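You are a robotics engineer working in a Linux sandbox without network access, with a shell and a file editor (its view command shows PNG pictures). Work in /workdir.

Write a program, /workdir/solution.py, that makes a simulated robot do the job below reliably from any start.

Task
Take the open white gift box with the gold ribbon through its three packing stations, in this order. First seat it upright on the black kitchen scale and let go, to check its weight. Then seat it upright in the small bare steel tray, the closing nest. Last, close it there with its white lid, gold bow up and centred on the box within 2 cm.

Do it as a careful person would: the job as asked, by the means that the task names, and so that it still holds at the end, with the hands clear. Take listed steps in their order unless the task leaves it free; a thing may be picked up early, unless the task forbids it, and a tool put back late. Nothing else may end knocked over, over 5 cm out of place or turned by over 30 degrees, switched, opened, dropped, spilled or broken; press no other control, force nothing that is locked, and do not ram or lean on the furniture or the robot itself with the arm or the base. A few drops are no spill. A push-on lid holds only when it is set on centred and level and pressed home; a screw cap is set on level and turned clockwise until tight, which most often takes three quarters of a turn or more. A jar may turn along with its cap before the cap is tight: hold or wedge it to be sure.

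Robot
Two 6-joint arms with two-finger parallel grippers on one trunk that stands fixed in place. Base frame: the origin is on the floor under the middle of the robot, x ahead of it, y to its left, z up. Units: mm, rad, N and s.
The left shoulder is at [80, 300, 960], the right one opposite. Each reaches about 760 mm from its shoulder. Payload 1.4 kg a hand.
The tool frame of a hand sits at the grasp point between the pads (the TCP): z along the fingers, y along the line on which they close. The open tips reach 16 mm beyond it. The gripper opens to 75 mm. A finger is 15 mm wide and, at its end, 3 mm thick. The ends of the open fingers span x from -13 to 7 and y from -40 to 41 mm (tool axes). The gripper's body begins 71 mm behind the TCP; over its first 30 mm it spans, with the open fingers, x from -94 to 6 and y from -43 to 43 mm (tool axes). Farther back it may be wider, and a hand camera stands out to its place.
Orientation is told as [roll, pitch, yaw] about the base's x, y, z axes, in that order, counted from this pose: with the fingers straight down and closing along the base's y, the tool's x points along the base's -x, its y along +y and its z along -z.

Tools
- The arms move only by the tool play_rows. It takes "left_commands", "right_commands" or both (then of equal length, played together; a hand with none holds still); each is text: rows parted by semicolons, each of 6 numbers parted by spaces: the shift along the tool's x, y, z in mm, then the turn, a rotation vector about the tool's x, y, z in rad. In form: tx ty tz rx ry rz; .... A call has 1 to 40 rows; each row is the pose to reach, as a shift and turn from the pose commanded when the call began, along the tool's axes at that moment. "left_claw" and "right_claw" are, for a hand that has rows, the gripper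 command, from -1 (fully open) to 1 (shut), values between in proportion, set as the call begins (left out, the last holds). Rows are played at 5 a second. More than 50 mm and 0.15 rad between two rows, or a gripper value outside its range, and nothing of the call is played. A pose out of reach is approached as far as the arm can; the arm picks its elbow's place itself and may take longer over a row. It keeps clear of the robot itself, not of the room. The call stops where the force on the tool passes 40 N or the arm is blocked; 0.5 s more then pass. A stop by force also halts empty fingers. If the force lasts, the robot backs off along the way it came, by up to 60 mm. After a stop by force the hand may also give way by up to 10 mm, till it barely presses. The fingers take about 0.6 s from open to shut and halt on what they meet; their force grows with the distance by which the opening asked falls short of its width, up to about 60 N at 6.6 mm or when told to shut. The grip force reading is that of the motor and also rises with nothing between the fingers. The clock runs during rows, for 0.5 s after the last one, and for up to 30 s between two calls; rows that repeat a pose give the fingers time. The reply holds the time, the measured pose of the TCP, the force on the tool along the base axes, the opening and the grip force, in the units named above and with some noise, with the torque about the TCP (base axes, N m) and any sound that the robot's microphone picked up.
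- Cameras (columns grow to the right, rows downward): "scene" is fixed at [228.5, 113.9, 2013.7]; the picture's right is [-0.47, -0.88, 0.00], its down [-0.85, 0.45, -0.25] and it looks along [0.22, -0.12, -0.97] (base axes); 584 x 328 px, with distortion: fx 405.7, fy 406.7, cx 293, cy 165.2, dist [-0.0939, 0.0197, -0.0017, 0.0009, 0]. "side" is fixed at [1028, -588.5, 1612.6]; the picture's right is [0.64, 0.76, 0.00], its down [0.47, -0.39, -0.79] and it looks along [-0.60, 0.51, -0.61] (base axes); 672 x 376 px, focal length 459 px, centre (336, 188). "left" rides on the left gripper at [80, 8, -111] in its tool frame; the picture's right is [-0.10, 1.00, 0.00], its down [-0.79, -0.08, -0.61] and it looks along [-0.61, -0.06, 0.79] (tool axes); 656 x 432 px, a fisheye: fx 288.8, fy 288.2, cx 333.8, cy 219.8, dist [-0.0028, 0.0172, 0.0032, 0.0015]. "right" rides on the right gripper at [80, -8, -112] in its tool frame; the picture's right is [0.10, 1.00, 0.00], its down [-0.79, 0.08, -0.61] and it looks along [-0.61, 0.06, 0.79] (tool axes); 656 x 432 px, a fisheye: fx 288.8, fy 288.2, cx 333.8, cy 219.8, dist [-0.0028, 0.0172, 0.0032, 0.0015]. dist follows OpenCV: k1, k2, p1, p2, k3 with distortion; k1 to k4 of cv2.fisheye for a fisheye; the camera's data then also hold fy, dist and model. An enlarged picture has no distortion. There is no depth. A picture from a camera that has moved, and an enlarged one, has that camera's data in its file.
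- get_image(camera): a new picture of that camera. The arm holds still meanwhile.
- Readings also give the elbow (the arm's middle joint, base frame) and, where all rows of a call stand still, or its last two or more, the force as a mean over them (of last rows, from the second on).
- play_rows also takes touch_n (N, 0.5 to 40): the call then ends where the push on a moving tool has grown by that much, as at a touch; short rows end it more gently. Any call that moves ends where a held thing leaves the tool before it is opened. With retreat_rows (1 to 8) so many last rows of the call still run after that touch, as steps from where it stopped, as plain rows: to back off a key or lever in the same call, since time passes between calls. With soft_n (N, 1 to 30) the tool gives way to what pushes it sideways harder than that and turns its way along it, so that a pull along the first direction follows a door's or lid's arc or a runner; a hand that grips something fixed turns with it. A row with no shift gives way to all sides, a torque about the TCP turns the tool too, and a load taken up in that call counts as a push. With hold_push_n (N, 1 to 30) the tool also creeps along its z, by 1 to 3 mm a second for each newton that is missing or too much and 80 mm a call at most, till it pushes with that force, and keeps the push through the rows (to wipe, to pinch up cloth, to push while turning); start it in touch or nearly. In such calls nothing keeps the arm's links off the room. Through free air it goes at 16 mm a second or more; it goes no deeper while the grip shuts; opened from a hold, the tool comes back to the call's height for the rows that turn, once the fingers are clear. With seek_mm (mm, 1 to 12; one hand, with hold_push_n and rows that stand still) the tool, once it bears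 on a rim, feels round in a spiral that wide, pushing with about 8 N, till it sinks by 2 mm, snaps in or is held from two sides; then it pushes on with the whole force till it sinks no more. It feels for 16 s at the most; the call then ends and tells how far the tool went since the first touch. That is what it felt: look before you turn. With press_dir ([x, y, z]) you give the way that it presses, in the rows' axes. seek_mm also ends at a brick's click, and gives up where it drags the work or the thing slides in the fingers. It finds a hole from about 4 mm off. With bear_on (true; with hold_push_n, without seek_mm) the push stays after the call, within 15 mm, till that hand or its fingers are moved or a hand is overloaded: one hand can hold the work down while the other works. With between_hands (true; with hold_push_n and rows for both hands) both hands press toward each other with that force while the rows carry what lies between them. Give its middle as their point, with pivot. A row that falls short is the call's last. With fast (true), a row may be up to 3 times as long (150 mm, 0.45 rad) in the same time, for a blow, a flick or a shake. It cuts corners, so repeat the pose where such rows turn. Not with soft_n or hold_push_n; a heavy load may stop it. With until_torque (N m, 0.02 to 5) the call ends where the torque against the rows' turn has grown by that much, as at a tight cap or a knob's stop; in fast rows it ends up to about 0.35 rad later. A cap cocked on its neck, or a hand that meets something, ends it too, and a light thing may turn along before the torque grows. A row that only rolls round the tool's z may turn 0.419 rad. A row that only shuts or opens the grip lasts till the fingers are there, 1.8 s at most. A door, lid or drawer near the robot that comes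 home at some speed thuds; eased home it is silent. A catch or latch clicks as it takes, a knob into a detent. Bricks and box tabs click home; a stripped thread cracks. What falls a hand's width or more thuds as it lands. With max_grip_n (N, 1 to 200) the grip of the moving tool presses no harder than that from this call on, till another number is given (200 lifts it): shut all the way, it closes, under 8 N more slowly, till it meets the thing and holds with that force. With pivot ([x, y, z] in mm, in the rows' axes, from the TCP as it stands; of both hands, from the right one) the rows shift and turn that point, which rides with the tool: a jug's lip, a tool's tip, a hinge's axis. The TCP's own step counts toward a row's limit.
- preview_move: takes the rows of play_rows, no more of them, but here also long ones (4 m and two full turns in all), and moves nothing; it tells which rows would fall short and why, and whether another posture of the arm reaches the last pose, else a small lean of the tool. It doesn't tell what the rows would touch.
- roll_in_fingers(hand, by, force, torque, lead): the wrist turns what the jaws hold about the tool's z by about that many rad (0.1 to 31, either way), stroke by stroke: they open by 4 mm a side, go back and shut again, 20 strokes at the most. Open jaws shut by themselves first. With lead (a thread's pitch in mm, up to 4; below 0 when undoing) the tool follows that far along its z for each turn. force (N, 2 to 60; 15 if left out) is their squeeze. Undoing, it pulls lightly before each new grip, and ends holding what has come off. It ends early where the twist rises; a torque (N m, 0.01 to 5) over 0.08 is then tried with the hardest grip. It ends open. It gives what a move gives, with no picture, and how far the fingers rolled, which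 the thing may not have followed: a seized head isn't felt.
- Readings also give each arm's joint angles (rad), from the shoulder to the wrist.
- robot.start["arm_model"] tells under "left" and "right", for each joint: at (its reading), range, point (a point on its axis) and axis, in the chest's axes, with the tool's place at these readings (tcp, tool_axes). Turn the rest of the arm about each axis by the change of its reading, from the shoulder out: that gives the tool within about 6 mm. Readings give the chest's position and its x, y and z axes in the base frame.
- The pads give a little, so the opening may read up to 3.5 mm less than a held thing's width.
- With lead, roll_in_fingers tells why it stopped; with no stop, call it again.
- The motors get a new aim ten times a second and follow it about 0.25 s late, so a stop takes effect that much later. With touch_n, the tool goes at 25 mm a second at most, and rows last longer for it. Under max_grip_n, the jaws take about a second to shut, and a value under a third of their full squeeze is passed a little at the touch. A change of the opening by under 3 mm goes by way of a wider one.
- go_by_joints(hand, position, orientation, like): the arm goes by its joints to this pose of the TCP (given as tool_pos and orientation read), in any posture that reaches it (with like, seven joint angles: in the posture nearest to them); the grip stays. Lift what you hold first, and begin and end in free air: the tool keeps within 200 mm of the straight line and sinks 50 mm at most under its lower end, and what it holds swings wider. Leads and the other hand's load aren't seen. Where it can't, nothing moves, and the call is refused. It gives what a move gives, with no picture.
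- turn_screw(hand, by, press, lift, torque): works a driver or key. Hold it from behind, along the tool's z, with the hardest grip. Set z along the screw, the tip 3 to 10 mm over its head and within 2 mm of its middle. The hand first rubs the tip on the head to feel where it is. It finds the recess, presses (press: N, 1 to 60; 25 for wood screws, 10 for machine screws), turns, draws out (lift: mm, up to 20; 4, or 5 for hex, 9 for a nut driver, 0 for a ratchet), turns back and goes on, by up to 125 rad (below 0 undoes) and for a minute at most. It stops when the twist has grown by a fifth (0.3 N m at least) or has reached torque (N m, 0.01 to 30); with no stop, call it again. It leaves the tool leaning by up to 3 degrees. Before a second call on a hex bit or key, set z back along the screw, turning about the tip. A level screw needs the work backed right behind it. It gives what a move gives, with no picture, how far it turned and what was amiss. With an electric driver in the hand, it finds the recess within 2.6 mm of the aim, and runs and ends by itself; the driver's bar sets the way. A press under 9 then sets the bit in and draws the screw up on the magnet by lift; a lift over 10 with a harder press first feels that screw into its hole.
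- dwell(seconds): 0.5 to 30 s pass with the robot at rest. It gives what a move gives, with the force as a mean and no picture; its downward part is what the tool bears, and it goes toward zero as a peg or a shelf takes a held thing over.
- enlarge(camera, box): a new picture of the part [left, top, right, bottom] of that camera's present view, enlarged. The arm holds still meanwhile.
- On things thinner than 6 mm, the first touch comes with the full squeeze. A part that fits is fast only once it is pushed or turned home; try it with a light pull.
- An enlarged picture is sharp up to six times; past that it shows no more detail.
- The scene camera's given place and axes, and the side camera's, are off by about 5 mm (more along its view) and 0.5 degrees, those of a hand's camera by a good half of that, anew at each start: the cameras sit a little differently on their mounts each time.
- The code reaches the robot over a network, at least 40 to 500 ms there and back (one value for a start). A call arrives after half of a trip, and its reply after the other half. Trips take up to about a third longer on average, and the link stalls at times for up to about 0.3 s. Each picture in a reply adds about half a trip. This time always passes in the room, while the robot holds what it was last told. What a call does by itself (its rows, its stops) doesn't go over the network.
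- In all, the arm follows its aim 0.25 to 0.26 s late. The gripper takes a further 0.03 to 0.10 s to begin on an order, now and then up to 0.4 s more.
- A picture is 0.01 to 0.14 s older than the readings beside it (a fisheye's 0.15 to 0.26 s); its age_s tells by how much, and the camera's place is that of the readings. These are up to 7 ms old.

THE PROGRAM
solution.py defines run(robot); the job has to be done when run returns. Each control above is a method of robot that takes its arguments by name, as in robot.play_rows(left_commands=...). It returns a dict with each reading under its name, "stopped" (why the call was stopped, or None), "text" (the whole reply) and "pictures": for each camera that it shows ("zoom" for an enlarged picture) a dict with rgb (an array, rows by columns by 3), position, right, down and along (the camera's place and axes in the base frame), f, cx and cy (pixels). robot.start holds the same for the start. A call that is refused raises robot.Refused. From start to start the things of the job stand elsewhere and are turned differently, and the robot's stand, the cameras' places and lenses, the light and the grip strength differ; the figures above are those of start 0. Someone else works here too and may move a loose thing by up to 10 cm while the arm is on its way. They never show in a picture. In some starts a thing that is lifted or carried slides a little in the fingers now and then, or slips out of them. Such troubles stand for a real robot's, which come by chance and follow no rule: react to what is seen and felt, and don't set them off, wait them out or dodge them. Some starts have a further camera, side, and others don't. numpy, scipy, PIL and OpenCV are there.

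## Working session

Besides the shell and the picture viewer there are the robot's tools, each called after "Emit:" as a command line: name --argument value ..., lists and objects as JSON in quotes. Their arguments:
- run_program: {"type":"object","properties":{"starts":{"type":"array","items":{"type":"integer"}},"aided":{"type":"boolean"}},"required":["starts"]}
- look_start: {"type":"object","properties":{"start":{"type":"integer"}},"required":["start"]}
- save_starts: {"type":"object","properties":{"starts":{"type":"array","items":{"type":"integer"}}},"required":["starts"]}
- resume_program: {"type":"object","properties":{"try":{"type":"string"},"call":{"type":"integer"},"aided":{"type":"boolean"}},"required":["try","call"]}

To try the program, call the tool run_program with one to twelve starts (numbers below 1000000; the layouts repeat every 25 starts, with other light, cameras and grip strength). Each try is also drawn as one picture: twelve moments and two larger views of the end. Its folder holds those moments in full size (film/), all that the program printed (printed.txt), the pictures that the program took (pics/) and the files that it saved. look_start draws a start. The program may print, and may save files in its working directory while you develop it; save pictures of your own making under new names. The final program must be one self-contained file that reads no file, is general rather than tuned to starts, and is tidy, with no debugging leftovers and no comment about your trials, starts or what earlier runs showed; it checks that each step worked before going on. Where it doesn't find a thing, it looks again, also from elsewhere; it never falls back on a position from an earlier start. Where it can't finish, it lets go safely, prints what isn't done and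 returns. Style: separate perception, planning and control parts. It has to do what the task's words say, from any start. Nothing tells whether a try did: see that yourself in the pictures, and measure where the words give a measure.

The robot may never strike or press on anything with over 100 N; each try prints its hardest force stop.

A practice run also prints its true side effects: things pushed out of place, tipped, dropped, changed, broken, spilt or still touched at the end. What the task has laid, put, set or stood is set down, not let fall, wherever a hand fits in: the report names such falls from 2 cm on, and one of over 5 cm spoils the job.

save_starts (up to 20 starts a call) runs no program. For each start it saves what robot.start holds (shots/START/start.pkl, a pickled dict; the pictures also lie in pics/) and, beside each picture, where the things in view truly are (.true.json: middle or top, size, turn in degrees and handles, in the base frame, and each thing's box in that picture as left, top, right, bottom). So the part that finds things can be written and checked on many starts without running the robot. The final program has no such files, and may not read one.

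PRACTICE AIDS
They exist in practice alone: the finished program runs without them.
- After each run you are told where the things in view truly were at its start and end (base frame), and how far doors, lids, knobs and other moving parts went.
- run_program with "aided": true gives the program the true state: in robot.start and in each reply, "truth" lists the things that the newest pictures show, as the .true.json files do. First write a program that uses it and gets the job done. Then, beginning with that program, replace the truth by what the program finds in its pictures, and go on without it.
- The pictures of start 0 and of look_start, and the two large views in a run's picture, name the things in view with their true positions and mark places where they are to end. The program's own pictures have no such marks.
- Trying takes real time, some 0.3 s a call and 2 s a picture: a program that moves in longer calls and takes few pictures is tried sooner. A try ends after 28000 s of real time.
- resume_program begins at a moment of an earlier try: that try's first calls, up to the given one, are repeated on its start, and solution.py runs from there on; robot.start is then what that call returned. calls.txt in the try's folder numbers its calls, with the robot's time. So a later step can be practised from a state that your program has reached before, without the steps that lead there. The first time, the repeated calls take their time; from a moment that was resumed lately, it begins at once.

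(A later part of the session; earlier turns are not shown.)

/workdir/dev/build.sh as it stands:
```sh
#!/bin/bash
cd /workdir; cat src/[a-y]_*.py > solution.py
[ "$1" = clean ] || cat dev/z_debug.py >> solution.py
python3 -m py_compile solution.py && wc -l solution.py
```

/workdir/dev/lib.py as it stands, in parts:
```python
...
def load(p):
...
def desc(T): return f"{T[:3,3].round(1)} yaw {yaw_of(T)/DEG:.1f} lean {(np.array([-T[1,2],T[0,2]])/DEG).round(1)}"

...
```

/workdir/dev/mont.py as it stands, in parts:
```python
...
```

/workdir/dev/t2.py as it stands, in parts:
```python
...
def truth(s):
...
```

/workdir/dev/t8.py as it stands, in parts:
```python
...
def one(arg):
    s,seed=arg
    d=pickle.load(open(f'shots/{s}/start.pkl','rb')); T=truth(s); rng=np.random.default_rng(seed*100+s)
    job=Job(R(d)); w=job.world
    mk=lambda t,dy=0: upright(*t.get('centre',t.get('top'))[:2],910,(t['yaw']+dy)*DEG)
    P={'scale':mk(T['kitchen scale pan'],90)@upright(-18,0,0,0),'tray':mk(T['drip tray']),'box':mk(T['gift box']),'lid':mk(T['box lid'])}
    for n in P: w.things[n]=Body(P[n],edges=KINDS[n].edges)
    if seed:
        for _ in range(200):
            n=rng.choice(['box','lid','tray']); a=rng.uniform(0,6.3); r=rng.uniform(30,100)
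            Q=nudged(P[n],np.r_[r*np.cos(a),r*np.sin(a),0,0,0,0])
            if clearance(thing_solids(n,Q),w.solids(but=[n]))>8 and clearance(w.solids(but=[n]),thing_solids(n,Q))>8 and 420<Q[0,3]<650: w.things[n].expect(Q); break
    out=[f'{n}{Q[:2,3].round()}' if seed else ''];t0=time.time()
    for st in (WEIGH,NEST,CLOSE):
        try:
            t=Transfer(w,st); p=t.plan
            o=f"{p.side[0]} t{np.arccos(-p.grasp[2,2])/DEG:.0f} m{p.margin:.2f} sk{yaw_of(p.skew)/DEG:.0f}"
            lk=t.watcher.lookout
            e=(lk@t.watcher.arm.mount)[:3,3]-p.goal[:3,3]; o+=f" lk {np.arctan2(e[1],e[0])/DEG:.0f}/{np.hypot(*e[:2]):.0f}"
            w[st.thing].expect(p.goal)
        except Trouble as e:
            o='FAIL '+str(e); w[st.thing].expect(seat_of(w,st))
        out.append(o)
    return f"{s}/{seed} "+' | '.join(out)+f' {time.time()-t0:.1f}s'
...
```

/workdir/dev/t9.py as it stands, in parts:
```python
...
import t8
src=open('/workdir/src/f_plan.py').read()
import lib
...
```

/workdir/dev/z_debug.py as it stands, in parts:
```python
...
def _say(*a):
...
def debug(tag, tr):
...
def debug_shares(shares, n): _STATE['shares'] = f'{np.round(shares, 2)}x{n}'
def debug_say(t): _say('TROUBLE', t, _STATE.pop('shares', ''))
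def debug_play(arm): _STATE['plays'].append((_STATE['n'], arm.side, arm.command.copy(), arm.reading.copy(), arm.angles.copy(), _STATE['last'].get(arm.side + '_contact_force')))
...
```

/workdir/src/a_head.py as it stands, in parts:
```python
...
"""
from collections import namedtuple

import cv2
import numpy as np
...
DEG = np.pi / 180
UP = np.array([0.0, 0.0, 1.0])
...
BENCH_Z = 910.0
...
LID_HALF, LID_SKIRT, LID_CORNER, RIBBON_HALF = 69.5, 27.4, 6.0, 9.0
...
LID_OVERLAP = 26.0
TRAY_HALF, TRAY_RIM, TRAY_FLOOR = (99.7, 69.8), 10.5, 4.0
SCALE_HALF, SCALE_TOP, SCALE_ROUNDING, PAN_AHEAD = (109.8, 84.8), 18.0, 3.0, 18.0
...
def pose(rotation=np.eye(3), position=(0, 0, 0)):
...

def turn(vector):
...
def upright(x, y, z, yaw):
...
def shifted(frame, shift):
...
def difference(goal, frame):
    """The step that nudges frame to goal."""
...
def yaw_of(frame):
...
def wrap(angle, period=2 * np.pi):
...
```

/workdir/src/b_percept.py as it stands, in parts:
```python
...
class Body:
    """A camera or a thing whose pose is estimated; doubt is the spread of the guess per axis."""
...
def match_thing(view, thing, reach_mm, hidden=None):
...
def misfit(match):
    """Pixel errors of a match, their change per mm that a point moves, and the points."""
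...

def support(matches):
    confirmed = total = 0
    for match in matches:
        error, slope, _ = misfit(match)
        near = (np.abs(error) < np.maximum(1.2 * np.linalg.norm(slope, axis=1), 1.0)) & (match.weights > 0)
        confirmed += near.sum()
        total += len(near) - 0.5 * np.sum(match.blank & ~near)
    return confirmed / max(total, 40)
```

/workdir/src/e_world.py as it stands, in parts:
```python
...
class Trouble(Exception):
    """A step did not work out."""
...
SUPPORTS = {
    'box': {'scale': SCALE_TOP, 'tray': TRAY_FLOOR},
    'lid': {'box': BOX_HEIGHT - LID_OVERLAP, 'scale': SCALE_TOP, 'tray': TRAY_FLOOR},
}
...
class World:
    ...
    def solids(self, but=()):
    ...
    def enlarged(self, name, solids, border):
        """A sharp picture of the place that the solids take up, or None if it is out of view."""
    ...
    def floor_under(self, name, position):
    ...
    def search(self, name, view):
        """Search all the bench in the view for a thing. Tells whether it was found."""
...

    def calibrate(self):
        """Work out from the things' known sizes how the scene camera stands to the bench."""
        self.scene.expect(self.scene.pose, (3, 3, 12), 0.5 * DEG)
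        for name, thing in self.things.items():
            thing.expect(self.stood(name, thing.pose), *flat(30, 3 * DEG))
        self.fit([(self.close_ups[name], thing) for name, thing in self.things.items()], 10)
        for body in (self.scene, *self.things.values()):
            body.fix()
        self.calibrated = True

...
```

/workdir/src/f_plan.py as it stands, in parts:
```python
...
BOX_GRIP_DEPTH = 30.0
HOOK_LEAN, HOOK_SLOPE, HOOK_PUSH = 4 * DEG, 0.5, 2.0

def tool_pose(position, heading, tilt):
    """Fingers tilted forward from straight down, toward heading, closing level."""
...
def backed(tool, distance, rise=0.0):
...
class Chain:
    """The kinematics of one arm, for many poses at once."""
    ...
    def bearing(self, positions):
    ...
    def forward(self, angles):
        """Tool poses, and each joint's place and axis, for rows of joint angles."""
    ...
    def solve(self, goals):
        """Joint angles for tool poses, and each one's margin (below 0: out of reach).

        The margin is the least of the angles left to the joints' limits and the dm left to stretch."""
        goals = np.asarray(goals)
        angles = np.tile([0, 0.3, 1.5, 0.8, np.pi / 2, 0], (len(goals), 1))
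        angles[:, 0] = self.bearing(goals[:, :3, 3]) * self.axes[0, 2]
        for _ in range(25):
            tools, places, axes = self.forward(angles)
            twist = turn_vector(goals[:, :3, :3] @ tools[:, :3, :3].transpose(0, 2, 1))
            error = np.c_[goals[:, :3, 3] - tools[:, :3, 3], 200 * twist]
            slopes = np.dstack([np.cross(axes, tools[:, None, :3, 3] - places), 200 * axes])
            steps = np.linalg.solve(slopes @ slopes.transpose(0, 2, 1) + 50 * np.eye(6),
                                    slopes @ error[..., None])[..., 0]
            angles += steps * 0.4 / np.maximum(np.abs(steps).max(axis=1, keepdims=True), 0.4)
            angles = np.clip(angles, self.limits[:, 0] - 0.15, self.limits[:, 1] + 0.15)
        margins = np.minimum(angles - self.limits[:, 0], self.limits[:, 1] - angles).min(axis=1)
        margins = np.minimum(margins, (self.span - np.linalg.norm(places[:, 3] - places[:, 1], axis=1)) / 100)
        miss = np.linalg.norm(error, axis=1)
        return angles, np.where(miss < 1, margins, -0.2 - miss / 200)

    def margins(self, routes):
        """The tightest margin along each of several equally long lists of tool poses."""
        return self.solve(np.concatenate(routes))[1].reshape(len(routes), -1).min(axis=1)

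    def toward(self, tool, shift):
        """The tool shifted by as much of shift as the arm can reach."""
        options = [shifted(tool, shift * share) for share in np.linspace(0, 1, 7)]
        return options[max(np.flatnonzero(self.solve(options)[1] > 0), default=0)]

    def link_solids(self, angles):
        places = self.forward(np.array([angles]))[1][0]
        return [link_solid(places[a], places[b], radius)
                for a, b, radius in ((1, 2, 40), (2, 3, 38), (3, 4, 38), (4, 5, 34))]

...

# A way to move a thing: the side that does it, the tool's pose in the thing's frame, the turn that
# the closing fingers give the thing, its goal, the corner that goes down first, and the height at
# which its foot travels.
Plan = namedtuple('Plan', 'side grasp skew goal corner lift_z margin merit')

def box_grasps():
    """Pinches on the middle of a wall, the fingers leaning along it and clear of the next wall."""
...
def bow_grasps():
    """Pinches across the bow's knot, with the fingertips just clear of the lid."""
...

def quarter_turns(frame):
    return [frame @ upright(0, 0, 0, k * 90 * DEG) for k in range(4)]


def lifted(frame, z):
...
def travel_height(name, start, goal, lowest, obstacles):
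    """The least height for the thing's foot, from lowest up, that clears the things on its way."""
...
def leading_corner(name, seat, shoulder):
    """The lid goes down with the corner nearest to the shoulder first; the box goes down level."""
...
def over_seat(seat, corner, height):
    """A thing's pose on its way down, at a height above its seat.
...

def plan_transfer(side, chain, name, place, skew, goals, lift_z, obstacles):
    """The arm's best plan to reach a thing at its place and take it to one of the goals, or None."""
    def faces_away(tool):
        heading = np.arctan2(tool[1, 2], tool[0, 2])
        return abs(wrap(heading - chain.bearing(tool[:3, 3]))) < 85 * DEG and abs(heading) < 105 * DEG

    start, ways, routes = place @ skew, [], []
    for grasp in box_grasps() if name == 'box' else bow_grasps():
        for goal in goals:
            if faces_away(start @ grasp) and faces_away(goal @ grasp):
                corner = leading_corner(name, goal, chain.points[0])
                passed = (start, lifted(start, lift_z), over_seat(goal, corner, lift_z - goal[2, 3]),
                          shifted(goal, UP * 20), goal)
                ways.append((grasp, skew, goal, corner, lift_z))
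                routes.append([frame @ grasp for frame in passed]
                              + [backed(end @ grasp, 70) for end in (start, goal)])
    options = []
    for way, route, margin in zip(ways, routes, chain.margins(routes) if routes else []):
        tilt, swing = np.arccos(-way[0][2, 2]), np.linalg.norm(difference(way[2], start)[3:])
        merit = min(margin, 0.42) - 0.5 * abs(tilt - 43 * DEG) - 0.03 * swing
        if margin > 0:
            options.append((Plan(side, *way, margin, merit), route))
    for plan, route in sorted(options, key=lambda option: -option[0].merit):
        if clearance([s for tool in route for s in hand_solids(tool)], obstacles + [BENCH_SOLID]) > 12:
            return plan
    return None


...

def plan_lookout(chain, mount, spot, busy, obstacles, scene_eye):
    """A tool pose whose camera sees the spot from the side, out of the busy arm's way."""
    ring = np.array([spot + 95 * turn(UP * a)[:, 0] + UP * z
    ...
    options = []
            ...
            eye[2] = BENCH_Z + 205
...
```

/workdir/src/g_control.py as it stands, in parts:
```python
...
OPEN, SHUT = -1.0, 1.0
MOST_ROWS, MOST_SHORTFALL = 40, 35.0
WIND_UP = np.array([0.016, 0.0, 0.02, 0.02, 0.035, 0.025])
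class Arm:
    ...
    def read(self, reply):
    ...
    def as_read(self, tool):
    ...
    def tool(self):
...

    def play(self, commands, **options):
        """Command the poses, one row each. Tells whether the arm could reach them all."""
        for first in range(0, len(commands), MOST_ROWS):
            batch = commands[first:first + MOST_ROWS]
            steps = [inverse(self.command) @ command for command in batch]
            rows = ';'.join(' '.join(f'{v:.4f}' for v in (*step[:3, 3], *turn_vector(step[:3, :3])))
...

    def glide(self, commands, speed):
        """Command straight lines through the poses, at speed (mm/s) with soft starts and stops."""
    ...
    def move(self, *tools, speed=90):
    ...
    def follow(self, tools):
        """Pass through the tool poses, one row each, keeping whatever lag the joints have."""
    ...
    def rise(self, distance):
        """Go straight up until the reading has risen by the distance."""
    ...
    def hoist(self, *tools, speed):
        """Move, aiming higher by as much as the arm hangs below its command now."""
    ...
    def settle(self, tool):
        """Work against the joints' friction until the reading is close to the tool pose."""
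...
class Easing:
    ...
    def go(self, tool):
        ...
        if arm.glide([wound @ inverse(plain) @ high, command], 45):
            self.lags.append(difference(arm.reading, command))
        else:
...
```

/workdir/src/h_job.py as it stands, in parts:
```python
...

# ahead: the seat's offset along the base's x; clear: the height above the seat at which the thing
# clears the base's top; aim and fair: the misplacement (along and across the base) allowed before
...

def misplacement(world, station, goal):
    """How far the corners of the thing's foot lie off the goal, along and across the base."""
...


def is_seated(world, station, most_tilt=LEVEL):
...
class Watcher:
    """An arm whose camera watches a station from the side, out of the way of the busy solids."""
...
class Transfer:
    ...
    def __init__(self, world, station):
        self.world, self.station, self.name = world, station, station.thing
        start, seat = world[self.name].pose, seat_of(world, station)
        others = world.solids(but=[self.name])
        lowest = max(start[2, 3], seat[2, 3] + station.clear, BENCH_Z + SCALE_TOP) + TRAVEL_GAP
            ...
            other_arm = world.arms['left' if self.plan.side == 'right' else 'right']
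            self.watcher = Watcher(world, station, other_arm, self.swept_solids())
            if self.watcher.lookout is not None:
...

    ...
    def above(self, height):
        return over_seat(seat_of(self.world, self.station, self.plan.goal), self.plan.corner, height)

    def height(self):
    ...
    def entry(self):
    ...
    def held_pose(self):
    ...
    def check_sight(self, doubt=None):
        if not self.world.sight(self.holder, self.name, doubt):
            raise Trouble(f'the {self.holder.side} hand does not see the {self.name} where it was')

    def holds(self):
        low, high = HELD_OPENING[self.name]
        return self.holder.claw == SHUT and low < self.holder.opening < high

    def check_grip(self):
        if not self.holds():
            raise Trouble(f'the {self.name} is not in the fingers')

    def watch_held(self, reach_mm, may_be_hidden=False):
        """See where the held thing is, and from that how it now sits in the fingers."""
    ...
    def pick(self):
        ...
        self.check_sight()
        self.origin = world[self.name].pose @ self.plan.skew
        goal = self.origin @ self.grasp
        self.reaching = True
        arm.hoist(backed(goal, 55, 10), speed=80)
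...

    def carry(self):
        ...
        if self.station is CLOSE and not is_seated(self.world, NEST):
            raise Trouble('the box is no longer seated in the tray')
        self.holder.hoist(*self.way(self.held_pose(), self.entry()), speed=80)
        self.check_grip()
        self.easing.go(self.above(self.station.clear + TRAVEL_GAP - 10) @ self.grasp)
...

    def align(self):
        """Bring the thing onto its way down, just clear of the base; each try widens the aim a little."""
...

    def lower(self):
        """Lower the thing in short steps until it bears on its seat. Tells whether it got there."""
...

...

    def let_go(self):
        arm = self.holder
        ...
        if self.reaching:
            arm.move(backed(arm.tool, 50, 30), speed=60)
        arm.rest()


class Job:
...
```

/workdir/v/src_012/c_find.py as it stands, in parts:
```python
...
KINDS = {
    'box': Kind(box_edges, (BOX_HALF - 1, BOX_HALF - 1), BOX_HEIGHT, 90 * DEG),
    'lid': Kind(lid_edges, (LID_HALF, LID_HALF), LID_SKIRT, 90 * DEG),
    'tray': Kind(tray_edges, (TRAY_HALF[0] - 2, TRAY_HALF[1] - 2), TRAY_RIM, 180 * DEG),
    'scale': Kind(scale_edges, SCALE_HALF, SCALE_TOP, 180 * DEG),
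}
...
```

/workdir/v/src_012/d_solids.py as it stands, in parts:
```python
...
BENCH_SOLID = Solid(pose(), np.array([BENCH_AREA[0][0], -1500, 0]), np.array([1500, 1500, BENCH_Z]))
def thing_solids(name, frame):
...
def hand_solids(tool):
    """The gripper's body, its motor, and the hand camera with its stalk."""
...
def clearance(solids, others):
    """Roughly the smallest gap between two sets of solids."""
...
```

```bash
cd /workdir; python3 - <<'E'
import re,glob
first=[];nest=[];lid=[];weigh=[]
for f in sorted(glob.glob('runs/01[2-4]_start*/debug.txt')):
    L=open(f).read().split('\n'); W=[l for l in L if re.match(r'\[\d+\] (watch|done|gripped)',l)]
    for a,b in zip(W,W[1:]):
        if ' gripped ' in a and ' watch ' in b:
            m=re.search(r'\[([\d. ]+)\]x',b)
            if m: first.append((float(m.group(1).split()[0]),b.split()[2],f[5:16]))
        if ' done ' in b:
            h=float(re.search(r' h (\S+)',a).group(1)); h2=float(re.search(r' h (\S+)',b).group(1)); z=float(re.search(r'T \(\[\S+ \S+ ([\d.]+)\]',b).group(1))
            (lid if ' lid ' in b else weigh if z>972 else nest).append((h,h2,z))
print(sorted(first)[:14]); print('nest',sorted(nest)); print('lid',sorted(lid)); print('weigh',sorted(weigh)[-5:])
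E
```

```text
Traceback (most recent call last):
  File "<stdin>", line 10, in <module>
AttributeError: 'NoneType' object has no attribute 'group'
```

```bash
cd /workdir; python3 - <<'E'
import re,glob
first=[];nest=[];lid=[];weigh=[]
for f in sorted(glob.glob('runs/01[2-4]_start*/debug.txt')):
    L=open(f).read().split('\n'); W=[l for l in L if re.match(r'\[\d+\] (watch|done|gripped)',l)]
    for a,b in zip(W,W[1:]):
        if ' gripped ' in a and ' watch ' in b:
            m=re.search(r'\[([\d. ]+)\]x',b)
            if m: first.append((float(m.group(1).split()[0]),b.split()[2],f[5:16]))
        if ' done ' in b:
            try: h=float(re.search(r' h (\S+)',a).group(1)); h2=float(re.search(r' h (\S+)',b).group(1)); z=float(re.search(r'T \(\[\S+ \S+ ([\d.]+)\]',b).group(1))
            except AttributeError: continue
            (lid if ' lid ' in b else weigh if z>972 else nest).append((h,h2,z))
print(sorted(first)[:14]); print('nest',sorted(nest)); print('lid',sorted(lid)); print('weigh',sorted(weigh)[-5:])
E
```

```text
[(0.0, 'lid', '012_start10'), (0.32, 'box', '012_start1/'), (0.65, 'lid', '012_start9/'), (0.75, 'lid', '014_start19'), (0.77, 'lid', '013_start9/'), (0.78, 'lid', '014_start11'), (0.84, 'box', '012_start16'), (0.85, 'box', '013_start16'), (0.85, 'lid', '012_start12'), (0.85, 'lid', '013_start11'), (0.86, 'lid', '012_start9/'), (0.87, 'lid', '012_start9/'), (0.87, 'lid', '014_start9/'), (0.88, 'lid', '012_start9/')]
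nest [(-0.4, -1.0, 962.0), (-0.4, -0.9, 962.0), (-0.3, -0.7, 962.0), (0.1, -0.6, 962.0), (0.5, -0.8, 962.0), (0.6, -0.7, 962.0), (0.8, -0.6, 962.0), (1.0, 0.6, 962.0), (1.3, 0.4, 962.0), (1.7, 0.5, 962.0), (2.0, 0.4, 962.0), (2.3, 0.6, 962.0), (2.5, 0.6, 962.0), (6.6, 3.2, 966.0), (6.8, 3.6, 966.0)]
lid [(1.4, 1.6, 1011.0), (1.9, 2.6, 1011.0), (2.1, 1.2, 1011.0), (2.1, 2.0, 1011.0)]
weigh [(0.4, -0.4, 976.0), (0.4, -0.3, 976.0), (0.4, -0.1, 976.0), (0.8, -0.8, 976.0), (0.8, 0.2, 976.0)]
```

```bash
cd /workdir; python3 - <<'E'
p='src/b_percept.py'; s=open(p).read()
old=s[s.index("def support(matches):"):]
new='''def confirmed(match):
    """Which of a match's points the picture shows where they should be."""
    error, slope, _ = misfit(match)
    return (np.abs(error) < np.maximum(1.2 * np.linalg.norm(slope, axis=1), 1.0)) & (match.weights > 0)


def support(matches):
    hits = total = 0
    for match in matches:
        near = confirmed(match)
        hits += near.sum()
        total += len(near) - 0.5 * np.sum(match.blank & ~near)
    return hits / max(total, 40)

'''
s=s.replace(old,new); open(p,'w').write(s)

p='src/e_world.py'; s=open(p).read()
s=s.replace('''    def calibrate(self):''','''    def has_moved(self, name):
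        """Whether the view from above, as far as the arms leave it free, shows a thing to be gone."""
        view = self.enlarged('scene', thing_solids(name, self[name].pose), 20)
        matches = [] if view is None else match_thing(view, self[name], 2, self.hidden)
        hits = [hit for match in matches for hit in confirmed(match)]
        debug_moved(name, hits)
        return len(hits) > 25 and np.mean(hits) < 0.55

    def calibrate(self):''')
open(p,'w').write(s)

p='src/f_plan.py'; s=open(p).read()
s=s.replace('''HOOK_LEAN, HOOK_SLOPE''','''BOW_SKEWS = (0, 12, -12, 22, -22, 32, -32)
HOOK_LEAN, HOOK_SLOPE''')
s=s.replace('''        The margin is the least of the angles left to the joints' limits and the dm left to stretch."""''','''        The margin is the least of the angles left to the joints' limits and the dm left to stretch."""''')
old=s[s.index("def plan_transfer("):s.index("def plan_lookout(")]
new='''def plan_transfer(arm, name, place, skew, goals, lift_z, obstacles):
    """The arm's best plan to reach a thing at its place and take it to one of the goals, or None."""
    def faces_away(tool):
        heading = np.arctan2(tool[1, 2], tool[0, 2])
        return abs(wrap(heading - arm.chain.bearing(tool[:3, 3]))) < 85 * DEG and abs(heading) < 105 * DEG

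    start, ways, routes = place @ skew, [], []
    for grasp in box_grasps() if name == 'box' else bow_grasps():
        for goal in goals:
            if faces_away(start @ grasp) and faces_away(goal @ grasp):
                corner = leading_corner(name, goal, arm.chain.points[0])
                passed = (start, lifted(start, lift_z), over_seat(goal, corner, lift_z - goal[2, 3]),
                          shifted(goal, UP * 20), goal)
                ways.append((grasp, skew, goal, corner, lift_z))
                routes.append([frame @ grasp for frame in passed]
                              + [backed(end @ grasp, 70) for end in (start, goal)])
    options = []
    for way, route, margin in zip(ways, routes, arm.margins(routes) if routes else []):
        tilt, swing = np.arccos(-way[0][2, 2]), np.linalg.norm(difference(way[2], start)[3:])
        merit = min(margin, 0.42) - 0.5 * abs(tilt - 43 * DEG) - 0.03 * swing
        if margin > -0.03:
            options.append((Plan(arm, *way, margin, merit), route))
    for plan, route in sorted(options, key=lambda option: -option[0].merit):
        if clearance([s for tool in route for s in hand_solids(tool)], obstacles + [BENCH_SOLID]) > 12:
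            return plan
    return None


def plan_moves(arms, name, start, seat, twists, lift_z, obstacles):
    """Plans for a transfer, best first.

    Where reach is short, the bow is gripped askew, or the thing is set down with one of the twists."""
    plans = []
    for skew, twist, arm in product(BOW_SKEWS if name == 'lid' else (0,), twists, arms):
        plan = plan_transfer(arm, name, start, turned(skew), quarter_turns(seat @ turned(twist)),
                             lift_z, obstacles)
        if plan is not None:
            plans.append((round(max(0.2 - plan.margin, 0) * 20), abs(skew + twist), -plan.merit, plan))
    return [ranked[-1] for ranked in sorted(plans, key=lambda ranked: ranked[:3])]


'''
s=s.replace(old,new)
s=s.replace("Plan = namedtuple('Plan', 'side grasp","Plan = namedtuple('Plan', 'arm grasp").replace("# A way to move a thing: the side that does it,","# A way to move a thing: the arm that does it,")
s=s.replace('''def quarter_turns(frame):
    return [frame @ upright(0, 0, 0, k * 90 * DEG) for k in range(4)]
''','''def turned(degrees):
    return upright(0, 0, 0, degrees * DEG)


def quarter_turns(frame):
    return [frame @ turned(90 * k) for k in range(4)]
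''')
old=s[s.index("    def margins(self, routes):"):s.index("    def toward(")]
s=s.replace(old,"")
s=s.replace('''        The margin is the least of the angles left to the joints' limits and the dm left to stretch."""''','''        The margin is the least of the angles left to the joints' limits and the dm left to stretch;
        for a pose that is missed it falls further with the miss."""''')
s=s.replace("return angles, np.where(miss < 1, margins, -0.2 - miss / 200)","return angles, np.where(miss < 1, margins, np.minimum(margins, 0) - miss / 100)")
open(p,'w').write(s)

p='src/a_head.py'; s=open(p).read()
s=s.replace("from collections import namedtuple\n","from collections import namedtuple\nfrom itertools import product\n"); open(p,'w').write(s)

p='src/g_control.py'; s=open(p).read()
s=s.replace('''    def play(self, commands, **options):''','''    def margins(self, routes):
        """The tightest margin of reach along each of several equally long lists of tool poses."""
        commands = [self.as_read(tool) for route in routes for tool in route]
        return self.chain.solve(commands)[1].reshape(len(routes), -1).min(axis=1)

    def play(self, commands, **options):''')
open(p,'w').write(s)
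E
python3 - <<'E'
import sys; sys.path.insert(0,'/workdir/dev')
from lib import *
d=pickle.load(open('/workdir/shots/11/start.pkl','rb')); c=Chain(d,'left')
xs=np.arange(640,760,5.); T=[tool_pose((x,300,1040),0,45*DEG) for x in xs]
a,m=c.solve(T); f=c.forward(a)[0]
for x,aa,mm,ff,t in zip(xs,a,m,f,T): print(x,aa[2].round(2),mm.round(3),np.linalg.norm(ff[:3,3]-t[:3,3]).round(1))
print(c.limits,c.span)
E
```

```text
640.0 0.63 0.069 0.0
645.0 0.54 0.028 0.0
650.0 0.4 -0.014 0.0
655.0 0.24 -0.076 1.0
660.0 0.41 -0.159 6.1
665.0 0.55 -0.129 12.5
670.0 0.55 -0.164 17.1
675.0 0.55 -0.199 20.7
680.0 0.55 -0.235 24.2
685.0 0.55 -0.27 27.8
690.0 0.55 -0.306 31.4
695.0 0.55 -0.342 35.0
700.0 0.55 -0.379 38.6
705.0 0.55 -0.415 42.2
710.0 0.55 -0.452 45.9
715.0 0.55 -0.49 49.6
720.0 0.55 -0.528 53.3
725.0 0.55 -0.566 57.1
730.0 0.55 -0.605 61.0
735.0 0.55 -0.645 64.9
740.0 0.55 -0.685 68.9
745.0 0.55 -0.725 72.9
750.0 0.55 -0.767 77.0
755.0 0.55 -0.809 81.2
[[-2.58  3.02]
 [-1.54  2.06]
 [ 0.3   3.05]
 [-1.54  1.54]
 [ 0.03  3.11]
 [-2.06  2.06]] 513.1287106977795
```

```bash
cd /workdir; python3 - <<'E'
p='src/g_control.py'; s=open(p).read()
s=s.replace('''        """Command the poses, one row each. Tells whether the arm could reach them all."""
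''','''        """Command the poses, one row each. Tells whether the arm could reach them all."""
        if self.chain.solve(commands)[1].min() < HOPELESS_MARGIN:
            raise Trouble(f'the {self.side} arm would not reach its goal')
''')
s=s.replace("MOST_ROWS, MOST_SHORTFALL = 40, 35.0","MOST_ROWS, MOST_SHORTFALL, HOPELESS_MARGIN = 40, 35.0, -0.24")
open(p,'w').write(s)

p='src/h_job.py'; s=open(p).read()
old=s[s.index("# ahead: the seat's offset"):s.index("def misplacement(")]
new='''# ahead: the seat's offset along the base's x; twists: the turns (degrees) that the thing may have
# on it; clear: the height above the seat at which the thing clears the base's top; aim and fair: the
# misplacement (along and across the base) allowed before lowering and at the end.
Station = namedtuple('Station', 'thing base ahead twists clear aim fair words')
WEIGH = Station('box', 'scale', PAN_AHEAD, (0, 15, -15, 30, -30), 0.0, (3.5, 3.0), (12, 12),
                'weigh the box on the scale')
NEST = Station('box', 'tray', 0.0, (0,), TRAY_RIM - TRAY_FLOOR, (5.0, 1.5), (28, 3.8),
               'seat the box in the tray')
CLOSE = Station('lid', 'box', 0.0, (0,), LID_OVERLAP + 2 * LID_HALF * HOOK_LEAN, (1.6, 1.6), (7, 7),
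                'close the box with its lid')

HELD_OPENING = {'box': (1.2, 6.0), 'lid': (6.0, 40.0)}
GRIP_FORCE = 40
TRAVEL_GAP, HOVER_GAP = 34.0, 8.0
HOOK_SIZES = (1.0, 1.0, 0.6, 1.0, 0.75, 0.6)
MOST_TROUBLES = 12


def straight_seat(world, station):
    return world[station.base].pose @ upright(station.ahead, 0, SUPPORTS[station.thing][station.base], 0)


def seat_of(world, station, like=None):
    """The thing's seated pose on its base: the allowed turn nearest to like, or to its own pose."""
    yaw = yaw_of(world[station.thing].pose if like is None else like)
    seats = [seat for twist in station.twists
             for seat in quarter_turns(straight_seat(world, station) @ turned(twist))]
    return min(seats, key=lambda seat: abs(wrap(yaw_of(seat) - yaw)))


'''
s=s.replace(old,new)
old=s[s.index("        start, seat = world[self.name].pose, seat_of(world, station)\n        others"):s.index("            self.watcher = Watcher(world, station, other_arm")]
new='''        start, seat = world[self.name].pose, straight_seat(world, station)
        others = world.solids(but=[self.name])
        lowest = max(start[2, 3], seat[2, 3] + station.clear, BENCH_Z + SCALE_TOP) + TRAVEL_GAP
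        lift_z = travel_height(self.name, start, seat_of(world, station), lowest, others)
        for self.plan in plan_moves(world.arms.values(), self.name, start, seat, station.twists,
                                    lift_z, others):
            self.holder, self.grasp, self.corner = self.plan.arm, self.plan.grasp, self.plan.corner
            self.origin = start @ self.plan.skew
            other_arm = next(arm for arm in world.arms.values() if arm is not self.holder)
'''
s=s.replace(old,new)
s=s.replace("self.plan.goal), self.plan.corner, height)","self.plan.goal), self.corner, height)")
s=s.replace('''            raise Trouble(f'the {self.holder.side} hand does not see the {self.name} where it was')
''','''            raise Trouble(f'the {self.holder.side} hand does not see the {self.name} where it was')
        if doubt and self.world.has_moved(self.name):
            raise Trouble(f'the {self.name} has been moved')

    def check_reach(self, start):
        frames = start, lifted(start, self.plan.lift_z), self.entry(), self.above(0)
        if self.holder.margins([[frame @ self.grasp for frame in frames]])[0] < -0.1:
            raise Trouble(f'with this grip the {self.station.base} is out of reach')
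''')
s=s.replace('''        self.origin = world[self.name].pose @ self.plan.skew
''','''        self.origin = world[self.name].pose @ self.plan.skew
        self.check_reach(self.origin)
''')
s=s.replace('''            raise Trouble('the box is no longer seated in the tray')
        self.holder.hoist(''','''            raise Trouble('the box is no longer seated in the tray')
        self.check_reach(self.held_pose())
        self.holder.hoist(''')
old=s[s.index("    def lower(self):"):s.index("    def let_go(self):")]
new='''    def descend(self, aim):
        before = self.height()
        heights = np.linspace(before, aim, int(abs(before - aim) / 3) + 2)[1:]
        self.holder.follow([self.above(height) @ self.grasp for height in heights])
        self.watch_held(6)

    def lower(self, slack):
        """Lower the thing past the base's rim, then onto its seat. Tells whether it got there."""
        past_rim = self.station.clear / 3 + 1
        if self.height() > past_rim + 8:
            self.descend(past_rim)
        if self.height() > past_rim + 6:
            return False
        for _ in range(2):
            self.descend(-5)
            if self.height() < slack:
                return is_seated(self.world, self.station, most_tilt=3 * DEG)
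            if self.station is not CLOSE:
                break
        return False

    def set_down(self):
        """Line up and lower; a thing that catches on the rim is lifted and tried a little differently."""
        for tries, size in enumerate(HOOK_SIZES):
            self.corner = self.plan.corner * size
            if tries:
                self.holder.rise(self.station.clear + HOVER_GAP - self.height())
                self.watch_held(10)
                self.easing.go(self.above(self.station.clear + HOVER_GAP + 3) @ self.grasp)
                self.watch_held(8)
            self.align()
            if self.lower(slack=5 + tries):
                return
        raise Trouble(f'the {self.name} does not go down onto the {self.station.base}')

    def put_back(self):
        """Stand a thing that is still in the fingers where it last stood freely, or else where it is."""
        arm = self.holder
        if not self.holds():
            return
        places = [lifted(place, self.plan.lift_z) for place in quarter_turns(self.world.homes[self.name])]
        margins = arm.margins([[place @ self.grasp] for place in places])
        turns = [abs(wrap(yaw_of(place) - yaw_of(self.origin))) for place in places]
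        place = places[np.argmax(np.minimum(margins, 0) - 0.05 * np.array(turns))]
        with suppress(Trouble):
            arm.rise(self.plan.lift_z - self.held_pose()[2, 3])
            arm.hoist(*self.way(self.held_pose(), place), speed=70)
        if self.holds():
            foot = self.held_pose()[:3, 3]
            down = shifted(arm.tool, UP * (self.world.floor_under(self.name, foot) - 3 - foot[2]))
            arm.move(down, speed=40)
            arm.settle(down)

'''
s=s.replace(old,new)
s=s.replace('''            arm.move(backed(arm.tool, 50, 30), speed=60)
''','''            away = difference(backed(arm.tool, 50, 30), arm.tool)[:3]
            arm.glide([arm.chain.toward(arm.reading, away)], 60)
''')
open(p,'w').write(s)
p='src/a_head.py'; s=open(p).read()
s=s.replace("from itertools import product\n","from contextlib import suppress\nfrom itertools import product\n"); open(p,'w').write(s)
p='dev/z_debug.py'; s=open(p).read()
s=s.replace("def debug_say(t):","def debug_moved(name, hits): _say('moved?', name, len(hits), round(float(np.mean(hits)), 2) if hits else None)\ndef debug_say(t):"); open(p,'w').write(s)
p='dev/t8.py'; s=open(p).read()
s=s.replace("rng.choice(['box','lid','tray'])","rng.choice(['box','lid'])").replace("{p.side[0]}","{p.arm.side[0]}").replace("sk{yaw_of(p.skew)/DEG:.0f}","sk{yaw_of(p.skew)/DEG:.0f} tw{wrap(yaw_of(p.goal)-yaw_of(w[st.base].pose),90*DEG)/DEG:.0f}")
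open(p,'w').write(s)
E
dev/build.sh; python3 dev/t8.py 0
```

```text
1688 solution.py
0/0  | l t45 m0.49 sk0 tw0 lk -120/300 | l t60 m0.36 sk0 tw0 lk -132/340 | r t45 m0.42 sk0 tw-0 lk 108/340 0.9s
1/0  | l t45 m0.62 sk0 tw0 lk -132/340 | l t50 m0.46 sk0 tw-0 lk -144/390 | r t45 m0.38 sk0 tw-0 lk 120/390 1.1s
2/0  | l t45 m0.74 sk0 tw-0 lk -108/440 | l t45 m0.63 sk0 tw-0 lk -120/300 | r t55 m0.32 sk12 tw0 lk 96/340 1.1s
3/0  | l t45 m0.44 sk0 tw0 lk -132/340 | l t45 m0.48 sk0 tw-0 lk -120/300 | r t45 m0.39 sk0 tw0 lk 108/340 1.0s
4/0  | l t45 m0.83 sk0 tw0 lk -132/340 | l t50 m0.50 sk0 tw0 lk -108/300 | r t55 m0.24 sk-22 tw-0 lk 96/300 0.8s
5/0  | l t45 m0.67 sk0 tw-0 lk -108/390 | l t45 m0.74 sk0 tw-0 lk -108/300 | r t45 m0.56 sk0 tw0 lk 108/340 1.0s
6/0  | l t45 m0.45 sk0 tw0 lk -120/340 | l t60 m0.43 sk0 tw0 lk -120/300 | r t50 m0.39 sk32 tw0 lk 108/340 1.1s
8/0  | l t50 m0.43 sk0 tw0 lk -132/340 | l t60 m0.52 sk0 tw0 lk -120/300 | r t45 m0.38 sk0 tw0 lk 108/340 1.1s
9/0  | l t60 m0.43 sk0 tw-0 lk -132/390 | l t60 m0.51 sk0 tw-0 lk -120/300 | r t55 m0.29 sk12 tw0 lk 120/390 1.2s
10/0  | l t45 m0.45 sk0 tw0 lk -120/300 | l t55 m0.45 sk0 tw0 lk -120/300 | r t55 m0.29 sk32 tw0 lk 108/340 1.1s
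11/0  | l t55 m0.56 sk0 tw-0 lk -132/340 | l t60 m0.21 sk0 tw0 lk -120/340 | r t55 m0.25 sk22 tw0 lk 120/390 1.3s
12/0  | l t50 m0.39 sk0 tw-0 lk -108/440 | l t55 m0.48 sk0 tw0 lk -120/340 | r t55 m0.53 sk0 tw-0 lk 120/340 1.3s
13/0  | l t45 m0.46 sk0 tw0 lk -132/340 | l t50 m0.55 sk0 tw-0 lk -144/390 | r t50 m0.55 sk0 tw0 lk 120/340 1.0s
14/0  | r t60 m0.10 sk0 tw-15 lk 120/560 | r t60 m0.37 sk0 tw0 lk 108/560 | r t55 m0.26 sk-12 tw0 lk 120/390 1.0s
15/0  | l t45 m0.54 sk0 tw0 lk -108/440 | l t60 m0.36 sk0 tw0 lk -120/300 | r t45 m0.45 sk32 tw-0 lk 108/340 1.1s
16/0  | l t45 m0.56 sk0 tw0 lk -132/340 | l t50 m0.48 sk0 tw-0 lk -132/300 | r t55 m0.30 sk0 tw0 lk 108/300 0.8s
17/0  | l t45 m0.45 sk0 tw-0 lk -120/300 | l t60 m0.27 sk0 tw-0 lk -120/340 | r t55 m0.38 sk-12 tw-0 lk 108/340 1.0s
18/0  | l t45 m0.88 sk0 tw0 lk -120/300 | l t45 m0.68 sk0 tw0 lk -120/300 | r t45 m0.49 sk0 tw-0 lk 96/340 1.0s
19/0  | l t45 m0.54 sk0 tw-0 lk -108/440 | l t45 m0.40 sk0 tw0 lk -120/340 | r t50 m0.44 sk0 tw0 lk 108/300 1.0s
20/0  | l t45 m0.66 sk0 tw-0 lk -108/390 | l t45 m0.72 sk0 tw0 lk -132/390 | r t45 m0.48 sk0 tw0 lk 108/300 1.1s
21/0  | l t60 m0.49 sk0 tw0 lk -120/440 | l t60 m0.49 sk0 tw0 lk -120/300 | r t55 m0.26 sk0 tw0 lk 120/390 1.3s
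22/0  | l t45 m0.45 sk0 tw-0 lk -120/340 | l t60 m0.45 sk0 tw-0 lk -132/340 | r t55 m0.30 sk0 tw0 lk 108/300 1.1s
23/0  | l t45 m0.54 sk0 tw0 lk -108/440 | l t55 m0.40 sk0 tw0 lk -108/300 | r t55 m0.49 sk0 tw0 lk 108/300 1.0s
24/0  | l t45 m0.63 sk0 tw-0 lk -132/340 | l t50 m0.46 sk0 tw-0 lk -120/390 | r t45 m0.47 sk0 tw-0 lk 108/300 0.7s
```

```bash
cd /workdir; cat > dev/t15.py <<'E'
from lib import *
from t2 import truth
class R:
    def __init__(s,d): s.start=d
s=14
d=pickle.load(open(f'shots/{s}/start.pkl','rb')); T=truth(s)
job=Job(R(d)); w=job.world
mk=lambda t,dy=0: upright(*t.get('centre',t.get('top'))[:2],910,(t['yaw']+dy)*DEG)
P={'scale':mk(T['kitchen scale pan'],90)@upright(-18,0,0,0),'tray':mk(T['drip tray']),'box':mk(T['gift box']),'lid':mk(T['box lid'])}
for n in P: w.things[n]=Body(P[n],edges=KINDS[n].edges)
print({k:a.chain.points[0] for k,a in w.arms.items()})
for p in plan_moves(w.arms.values(),'box',P['box'],straight_seat(w,WEIGH),(0,15,-15,30,-30,45),962,w.solids(but=['box'])):
    g=p.goal@p.grasp
    print(p.arm.side,round(p.margin,2),desc(p.goal),g[:3,3],np.arctan2(g[1,2],g[0,2])/DEG,np.arccos(-p.grasp[2,2])/DEG)
a=w.arms['left']
for tilt in (50,60,65,70,75):
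  for hd in (-30,-45,-60):
    t=tool_pose((628+64*np.sin(-hd*DEG)*-1,-50-64*np.cos(hd*DEG),1040),hd*DEG,tilt*DEG); print(tilt,hd,t[:3,3],a.chain.solve([t]))
E
python3 dev/t15.py
```

```text
{'left': array([ 60.1, 300. , 919.1]), 'right': array([  60.1, -300. ,  919.1])}
right 0.1 [628. -50. 928.] yaw -15.0 lean [-0.  0.] [ 566.28  -33.46 1005.44] 74.99999999999999 59.99999999999998
right 0.1 [628. -50. 928.] yaw -75.0 lean [-0.  0.] [ 611.46   11.72 1005.44] 14.999999999999973 59.99999999999998
right 0.1 [628. -50. 928.] yaw -30.0 lean [-0.  0.] [ 572.66  -18.05 1005.44] 59.99999999999999 59.99999999999998
right 0.1 [628. -50. 928.] yaw -60.0 lean [-0.  0.] [ 596.05    5.34 1005.44] 29.99999999999997 59.99999999999998
right 0.1 [628. -50. 928.] yaw -45.0 lean [-0.  0.] [ 582.82   -4.82 1005.44] 44.99999999999998 59.99999999999998
right 0.06 [628. -50. 928.] yaw -90.0 lean [-0.  0.] [ 628.   -113.9  1005.44] -2.5444437451708134e-14 59.99999999999998
left 0.03 [628. -50. 928.] yaw 0.0 lean [-0.  0.] [ 628.     13.9  1005.44] 0.0 59.99999999999998
left 0.05 [628. -50. 928.] yaw -15.0 lean [-0.  0.] [ 644.54   11.72 1005.44] -14.999999999999998 59.99999999999998
left 0.05 [628. -50. 928.] yaw -60.0 lean [-0.  0.] [ 572.66  -81.95 1005.44] -60.00000000000002 59.99999999999998
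left 0.03 [628. -50. 928.] yaw -45.0 lean [-0.  0.] [ 582.82  -95.18 1005.44] -45.00000000000001 59.99999999999998
50 -30 [ 596.   -105.43 1040.  ] (array([[0.67, 0.93, 0.55, 0.76, 1.68, 0.09]]), array([-0.45]))
50 -45 [ 582.75  -95.25 1040.  ] (array([[ 0.62,  0.91,  0.55,  0.78,  1.45, -0.1 ]]), array([-0.33]))
50 -60 [ 572.57  -82.   1040.  ] (array([[ 0.57,  0.9 ,  0.55,  0.84,  1.21, -0.31]]), array([-0.3]))
60 -30 [ 596.   -105.43 1040.  ] (array([[0.67, 0.98, 0.49, 0.62, 1.7 , 0.07]]), array([-0.1]))
60 -45 [ 582.75  -95.25 1040.  ] (array([[ 0.62,  0.93,  0.55,  0.62,  1.42, -0.09]]), array([0.03]))
60 -60 [ 572.57  -82.   1040.  ] (array([[ 0.55,  0.91,  0.58,  0.66,  1.14, -0.27]]), array([0.05]))
65 -30 [ 596.   -105.43 1040.  ] (array([[0.68, 0.92, 0.65, 0.45, 1.71, 0.07]]), array([0.08]))
65 -45 [ 582.75  -95.25 1040.  ] (array([[ 0.61,  0.79,  0.87,  0.35,  1.41, -0.07]]), array([0.22]))
65 -60 [ 572.57  -82.   1040.  ] (array([[ 0.54,  0.78,  0.88,  0.4 ,  1.12, -0.23]]), array([0.23]))
70 -30 [ 596.   -105.43 1040.  ] (array([[0.68, 0.81, 0.91, 0.2 , 1.72, 0.05]]), array([0.26]))
70 -45 [ 582.75  -95.25 1040.  ] (array([[ 0.61,  0.72,  1.07,  0.14,  1.41, -0.06]]), array([0.41]))
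70 -60 [ 572.57  -82.   1040.  ] (array([[ 0.53,  0.71,  1.07,  0.18,  1.09, -0.19]]), array([0.41]))
75 -30 [ 596.   -105.43 1040.  ] (array([[ 0.68,  0.75,  1.09, -0.  ,  1.72,  0.04]]), array([0.43]))
75 -45 [ 582.75  -95.25 1040.  ] (array([[ 0.61,  0.68,  1.22, -0.06,  1.4 , -0.05]]), array([0.58]))
75 -60 [ 572.57  -82.   1040.  ] (array([[ 0.52,  0.67,  1.22, -0.02,  1.07, -0.15]]), array([0.58]))
```

```bash
cd /workdir; python3 - <<'E'
p='src/f_plan.py'; s=open(p).read()
s=s.replace('''    def link_solids(self, angles):''','''    def within_reach(self, tools):
        """The tool poses, drawn toward the shoulder where a little of that helps, and the least margin."""
        options = [[shifted(tool, -turn(UP * self.bearing(tool[:3, 3]))[:, 0] * pull) for pull in range(0, 25, 3)]
                   for tool in tools]
        margins = self.solve(np.concatenate(options))[1].reshape(len(tools), -1)
        choices = np.argmax(margins > -0.02, axis=1)
        return [row[k] for row, k in zip(options, choices)], margins[np.arange(len(tools)), choices].min()

    def link_solids(self, angles):''')
open(p,'w').write(s)
p='src/g_control.py'; s=open(p).read()
s=s.replace('''        if self.chain.solve(commands)[1].min() < HOPELESS_MARGIN:
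''','''        commands, margin = self.chain.within_reach(commands)
        if margin < HOPELESS_MARGIN:
''')
s=s.replace("self.lags.append(difference(arm.reading, command))","self.lags.append(difference(arm.reading, arm.command))")
open(p,'w').write(s)
E
dev/build.sh; python3 dev/t8.py 1 2 3 4 5 6 7 8 > v/plan.txt; grep -c . v/plan.txt; grep 'FAIL\|m0.0\|m-' v/plan.txt | cut -c1-190
```

```text
1697 solution.py
192
6/1 lid[ 563. -276.] | l t45 m0.45 sk0 tw0 lk -120/340 | l t60 m0.43 sk0 tw0 lk -120/300 | FAIL the arms cannot take the lid to the box 1.0s
14/1 box[562. 199.] | l t60 m0.03 sk0 tw0 lk -132/340 | r t60 m0.47 sk0 tw0 lk 108/560 | r t55 m0.26 sk-12 tw0 lk 120/390 1.0s
15/2 lid[ 605. -337.] | l t45 m0.54 sk0 tw0 lk -108/440 | l t60 m0.36 sk0 tw0 lk -120/300 | FAIL the arms cannot take the lid to the box 1.0s
14/6 box[559. 140.] | l t60 m0.03 sk0 tw0 lk -132/340 | r t60 m0.47 sk0 tw0 lk 108/560 | r t55 m0.26 sk-12 tw0 lk 120/390 1.1s
14/8 box[580. 196.] | l t60 m0.03 sk0 tw0 lk -132/340 | r t60 m0.47 sk0 tw0 lk 108/560 | r t55 m0.26 sk-12 tw0 lk 120/390 1.1s
15/8 lid[ 593. -374.] | l t45 m0.54 sk0 tw0 lk -108/440 | l t60 m0.36 sk0 tw0 lk -120/300 | FAIL the arms cannot take the lid to the box 1.0s
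```

```bash
cd /workdir; sed -i 's/BOW_SKEWS = (0, 12, -12, 22, -22, 32, -32)/BOW_SKEWS = (0, 12, -12, 22, -22, 32, -32, 42, -42)/' src/f_plan.py; dev/build.sh; python3 dev/t8.py 1 2 8 | grep 'FAIL\|sk42\|sk-42' | cut -c1-170
```

```text
1697 solution.py
6/1 lid[ 563. -276.] | l t45 m0.45 sk0 tw0 lk -120/340 | l t60 m0.43 sk0 tw0 lk -120/300 | r t55 m0.48 sk42 tw0 lk 108/340 1.1s
15/2 lid[ 605. -337.] | l t45 m0.54 sk0 tw0 lk -108/440 | l t60 m0.36 sk0 tw0 lk -120/300 | FAIL the arms cannot take the lid to the box 1.0s
15/8 lid[ 593. -374.] | l t45 m0.54 sk0 tw0 lk -108/440 | l t60 m0.36 sk0 tw0 lk -120/300 | r t55 m0.38 sk42 tw-0 lk 108/340 1.1s
```

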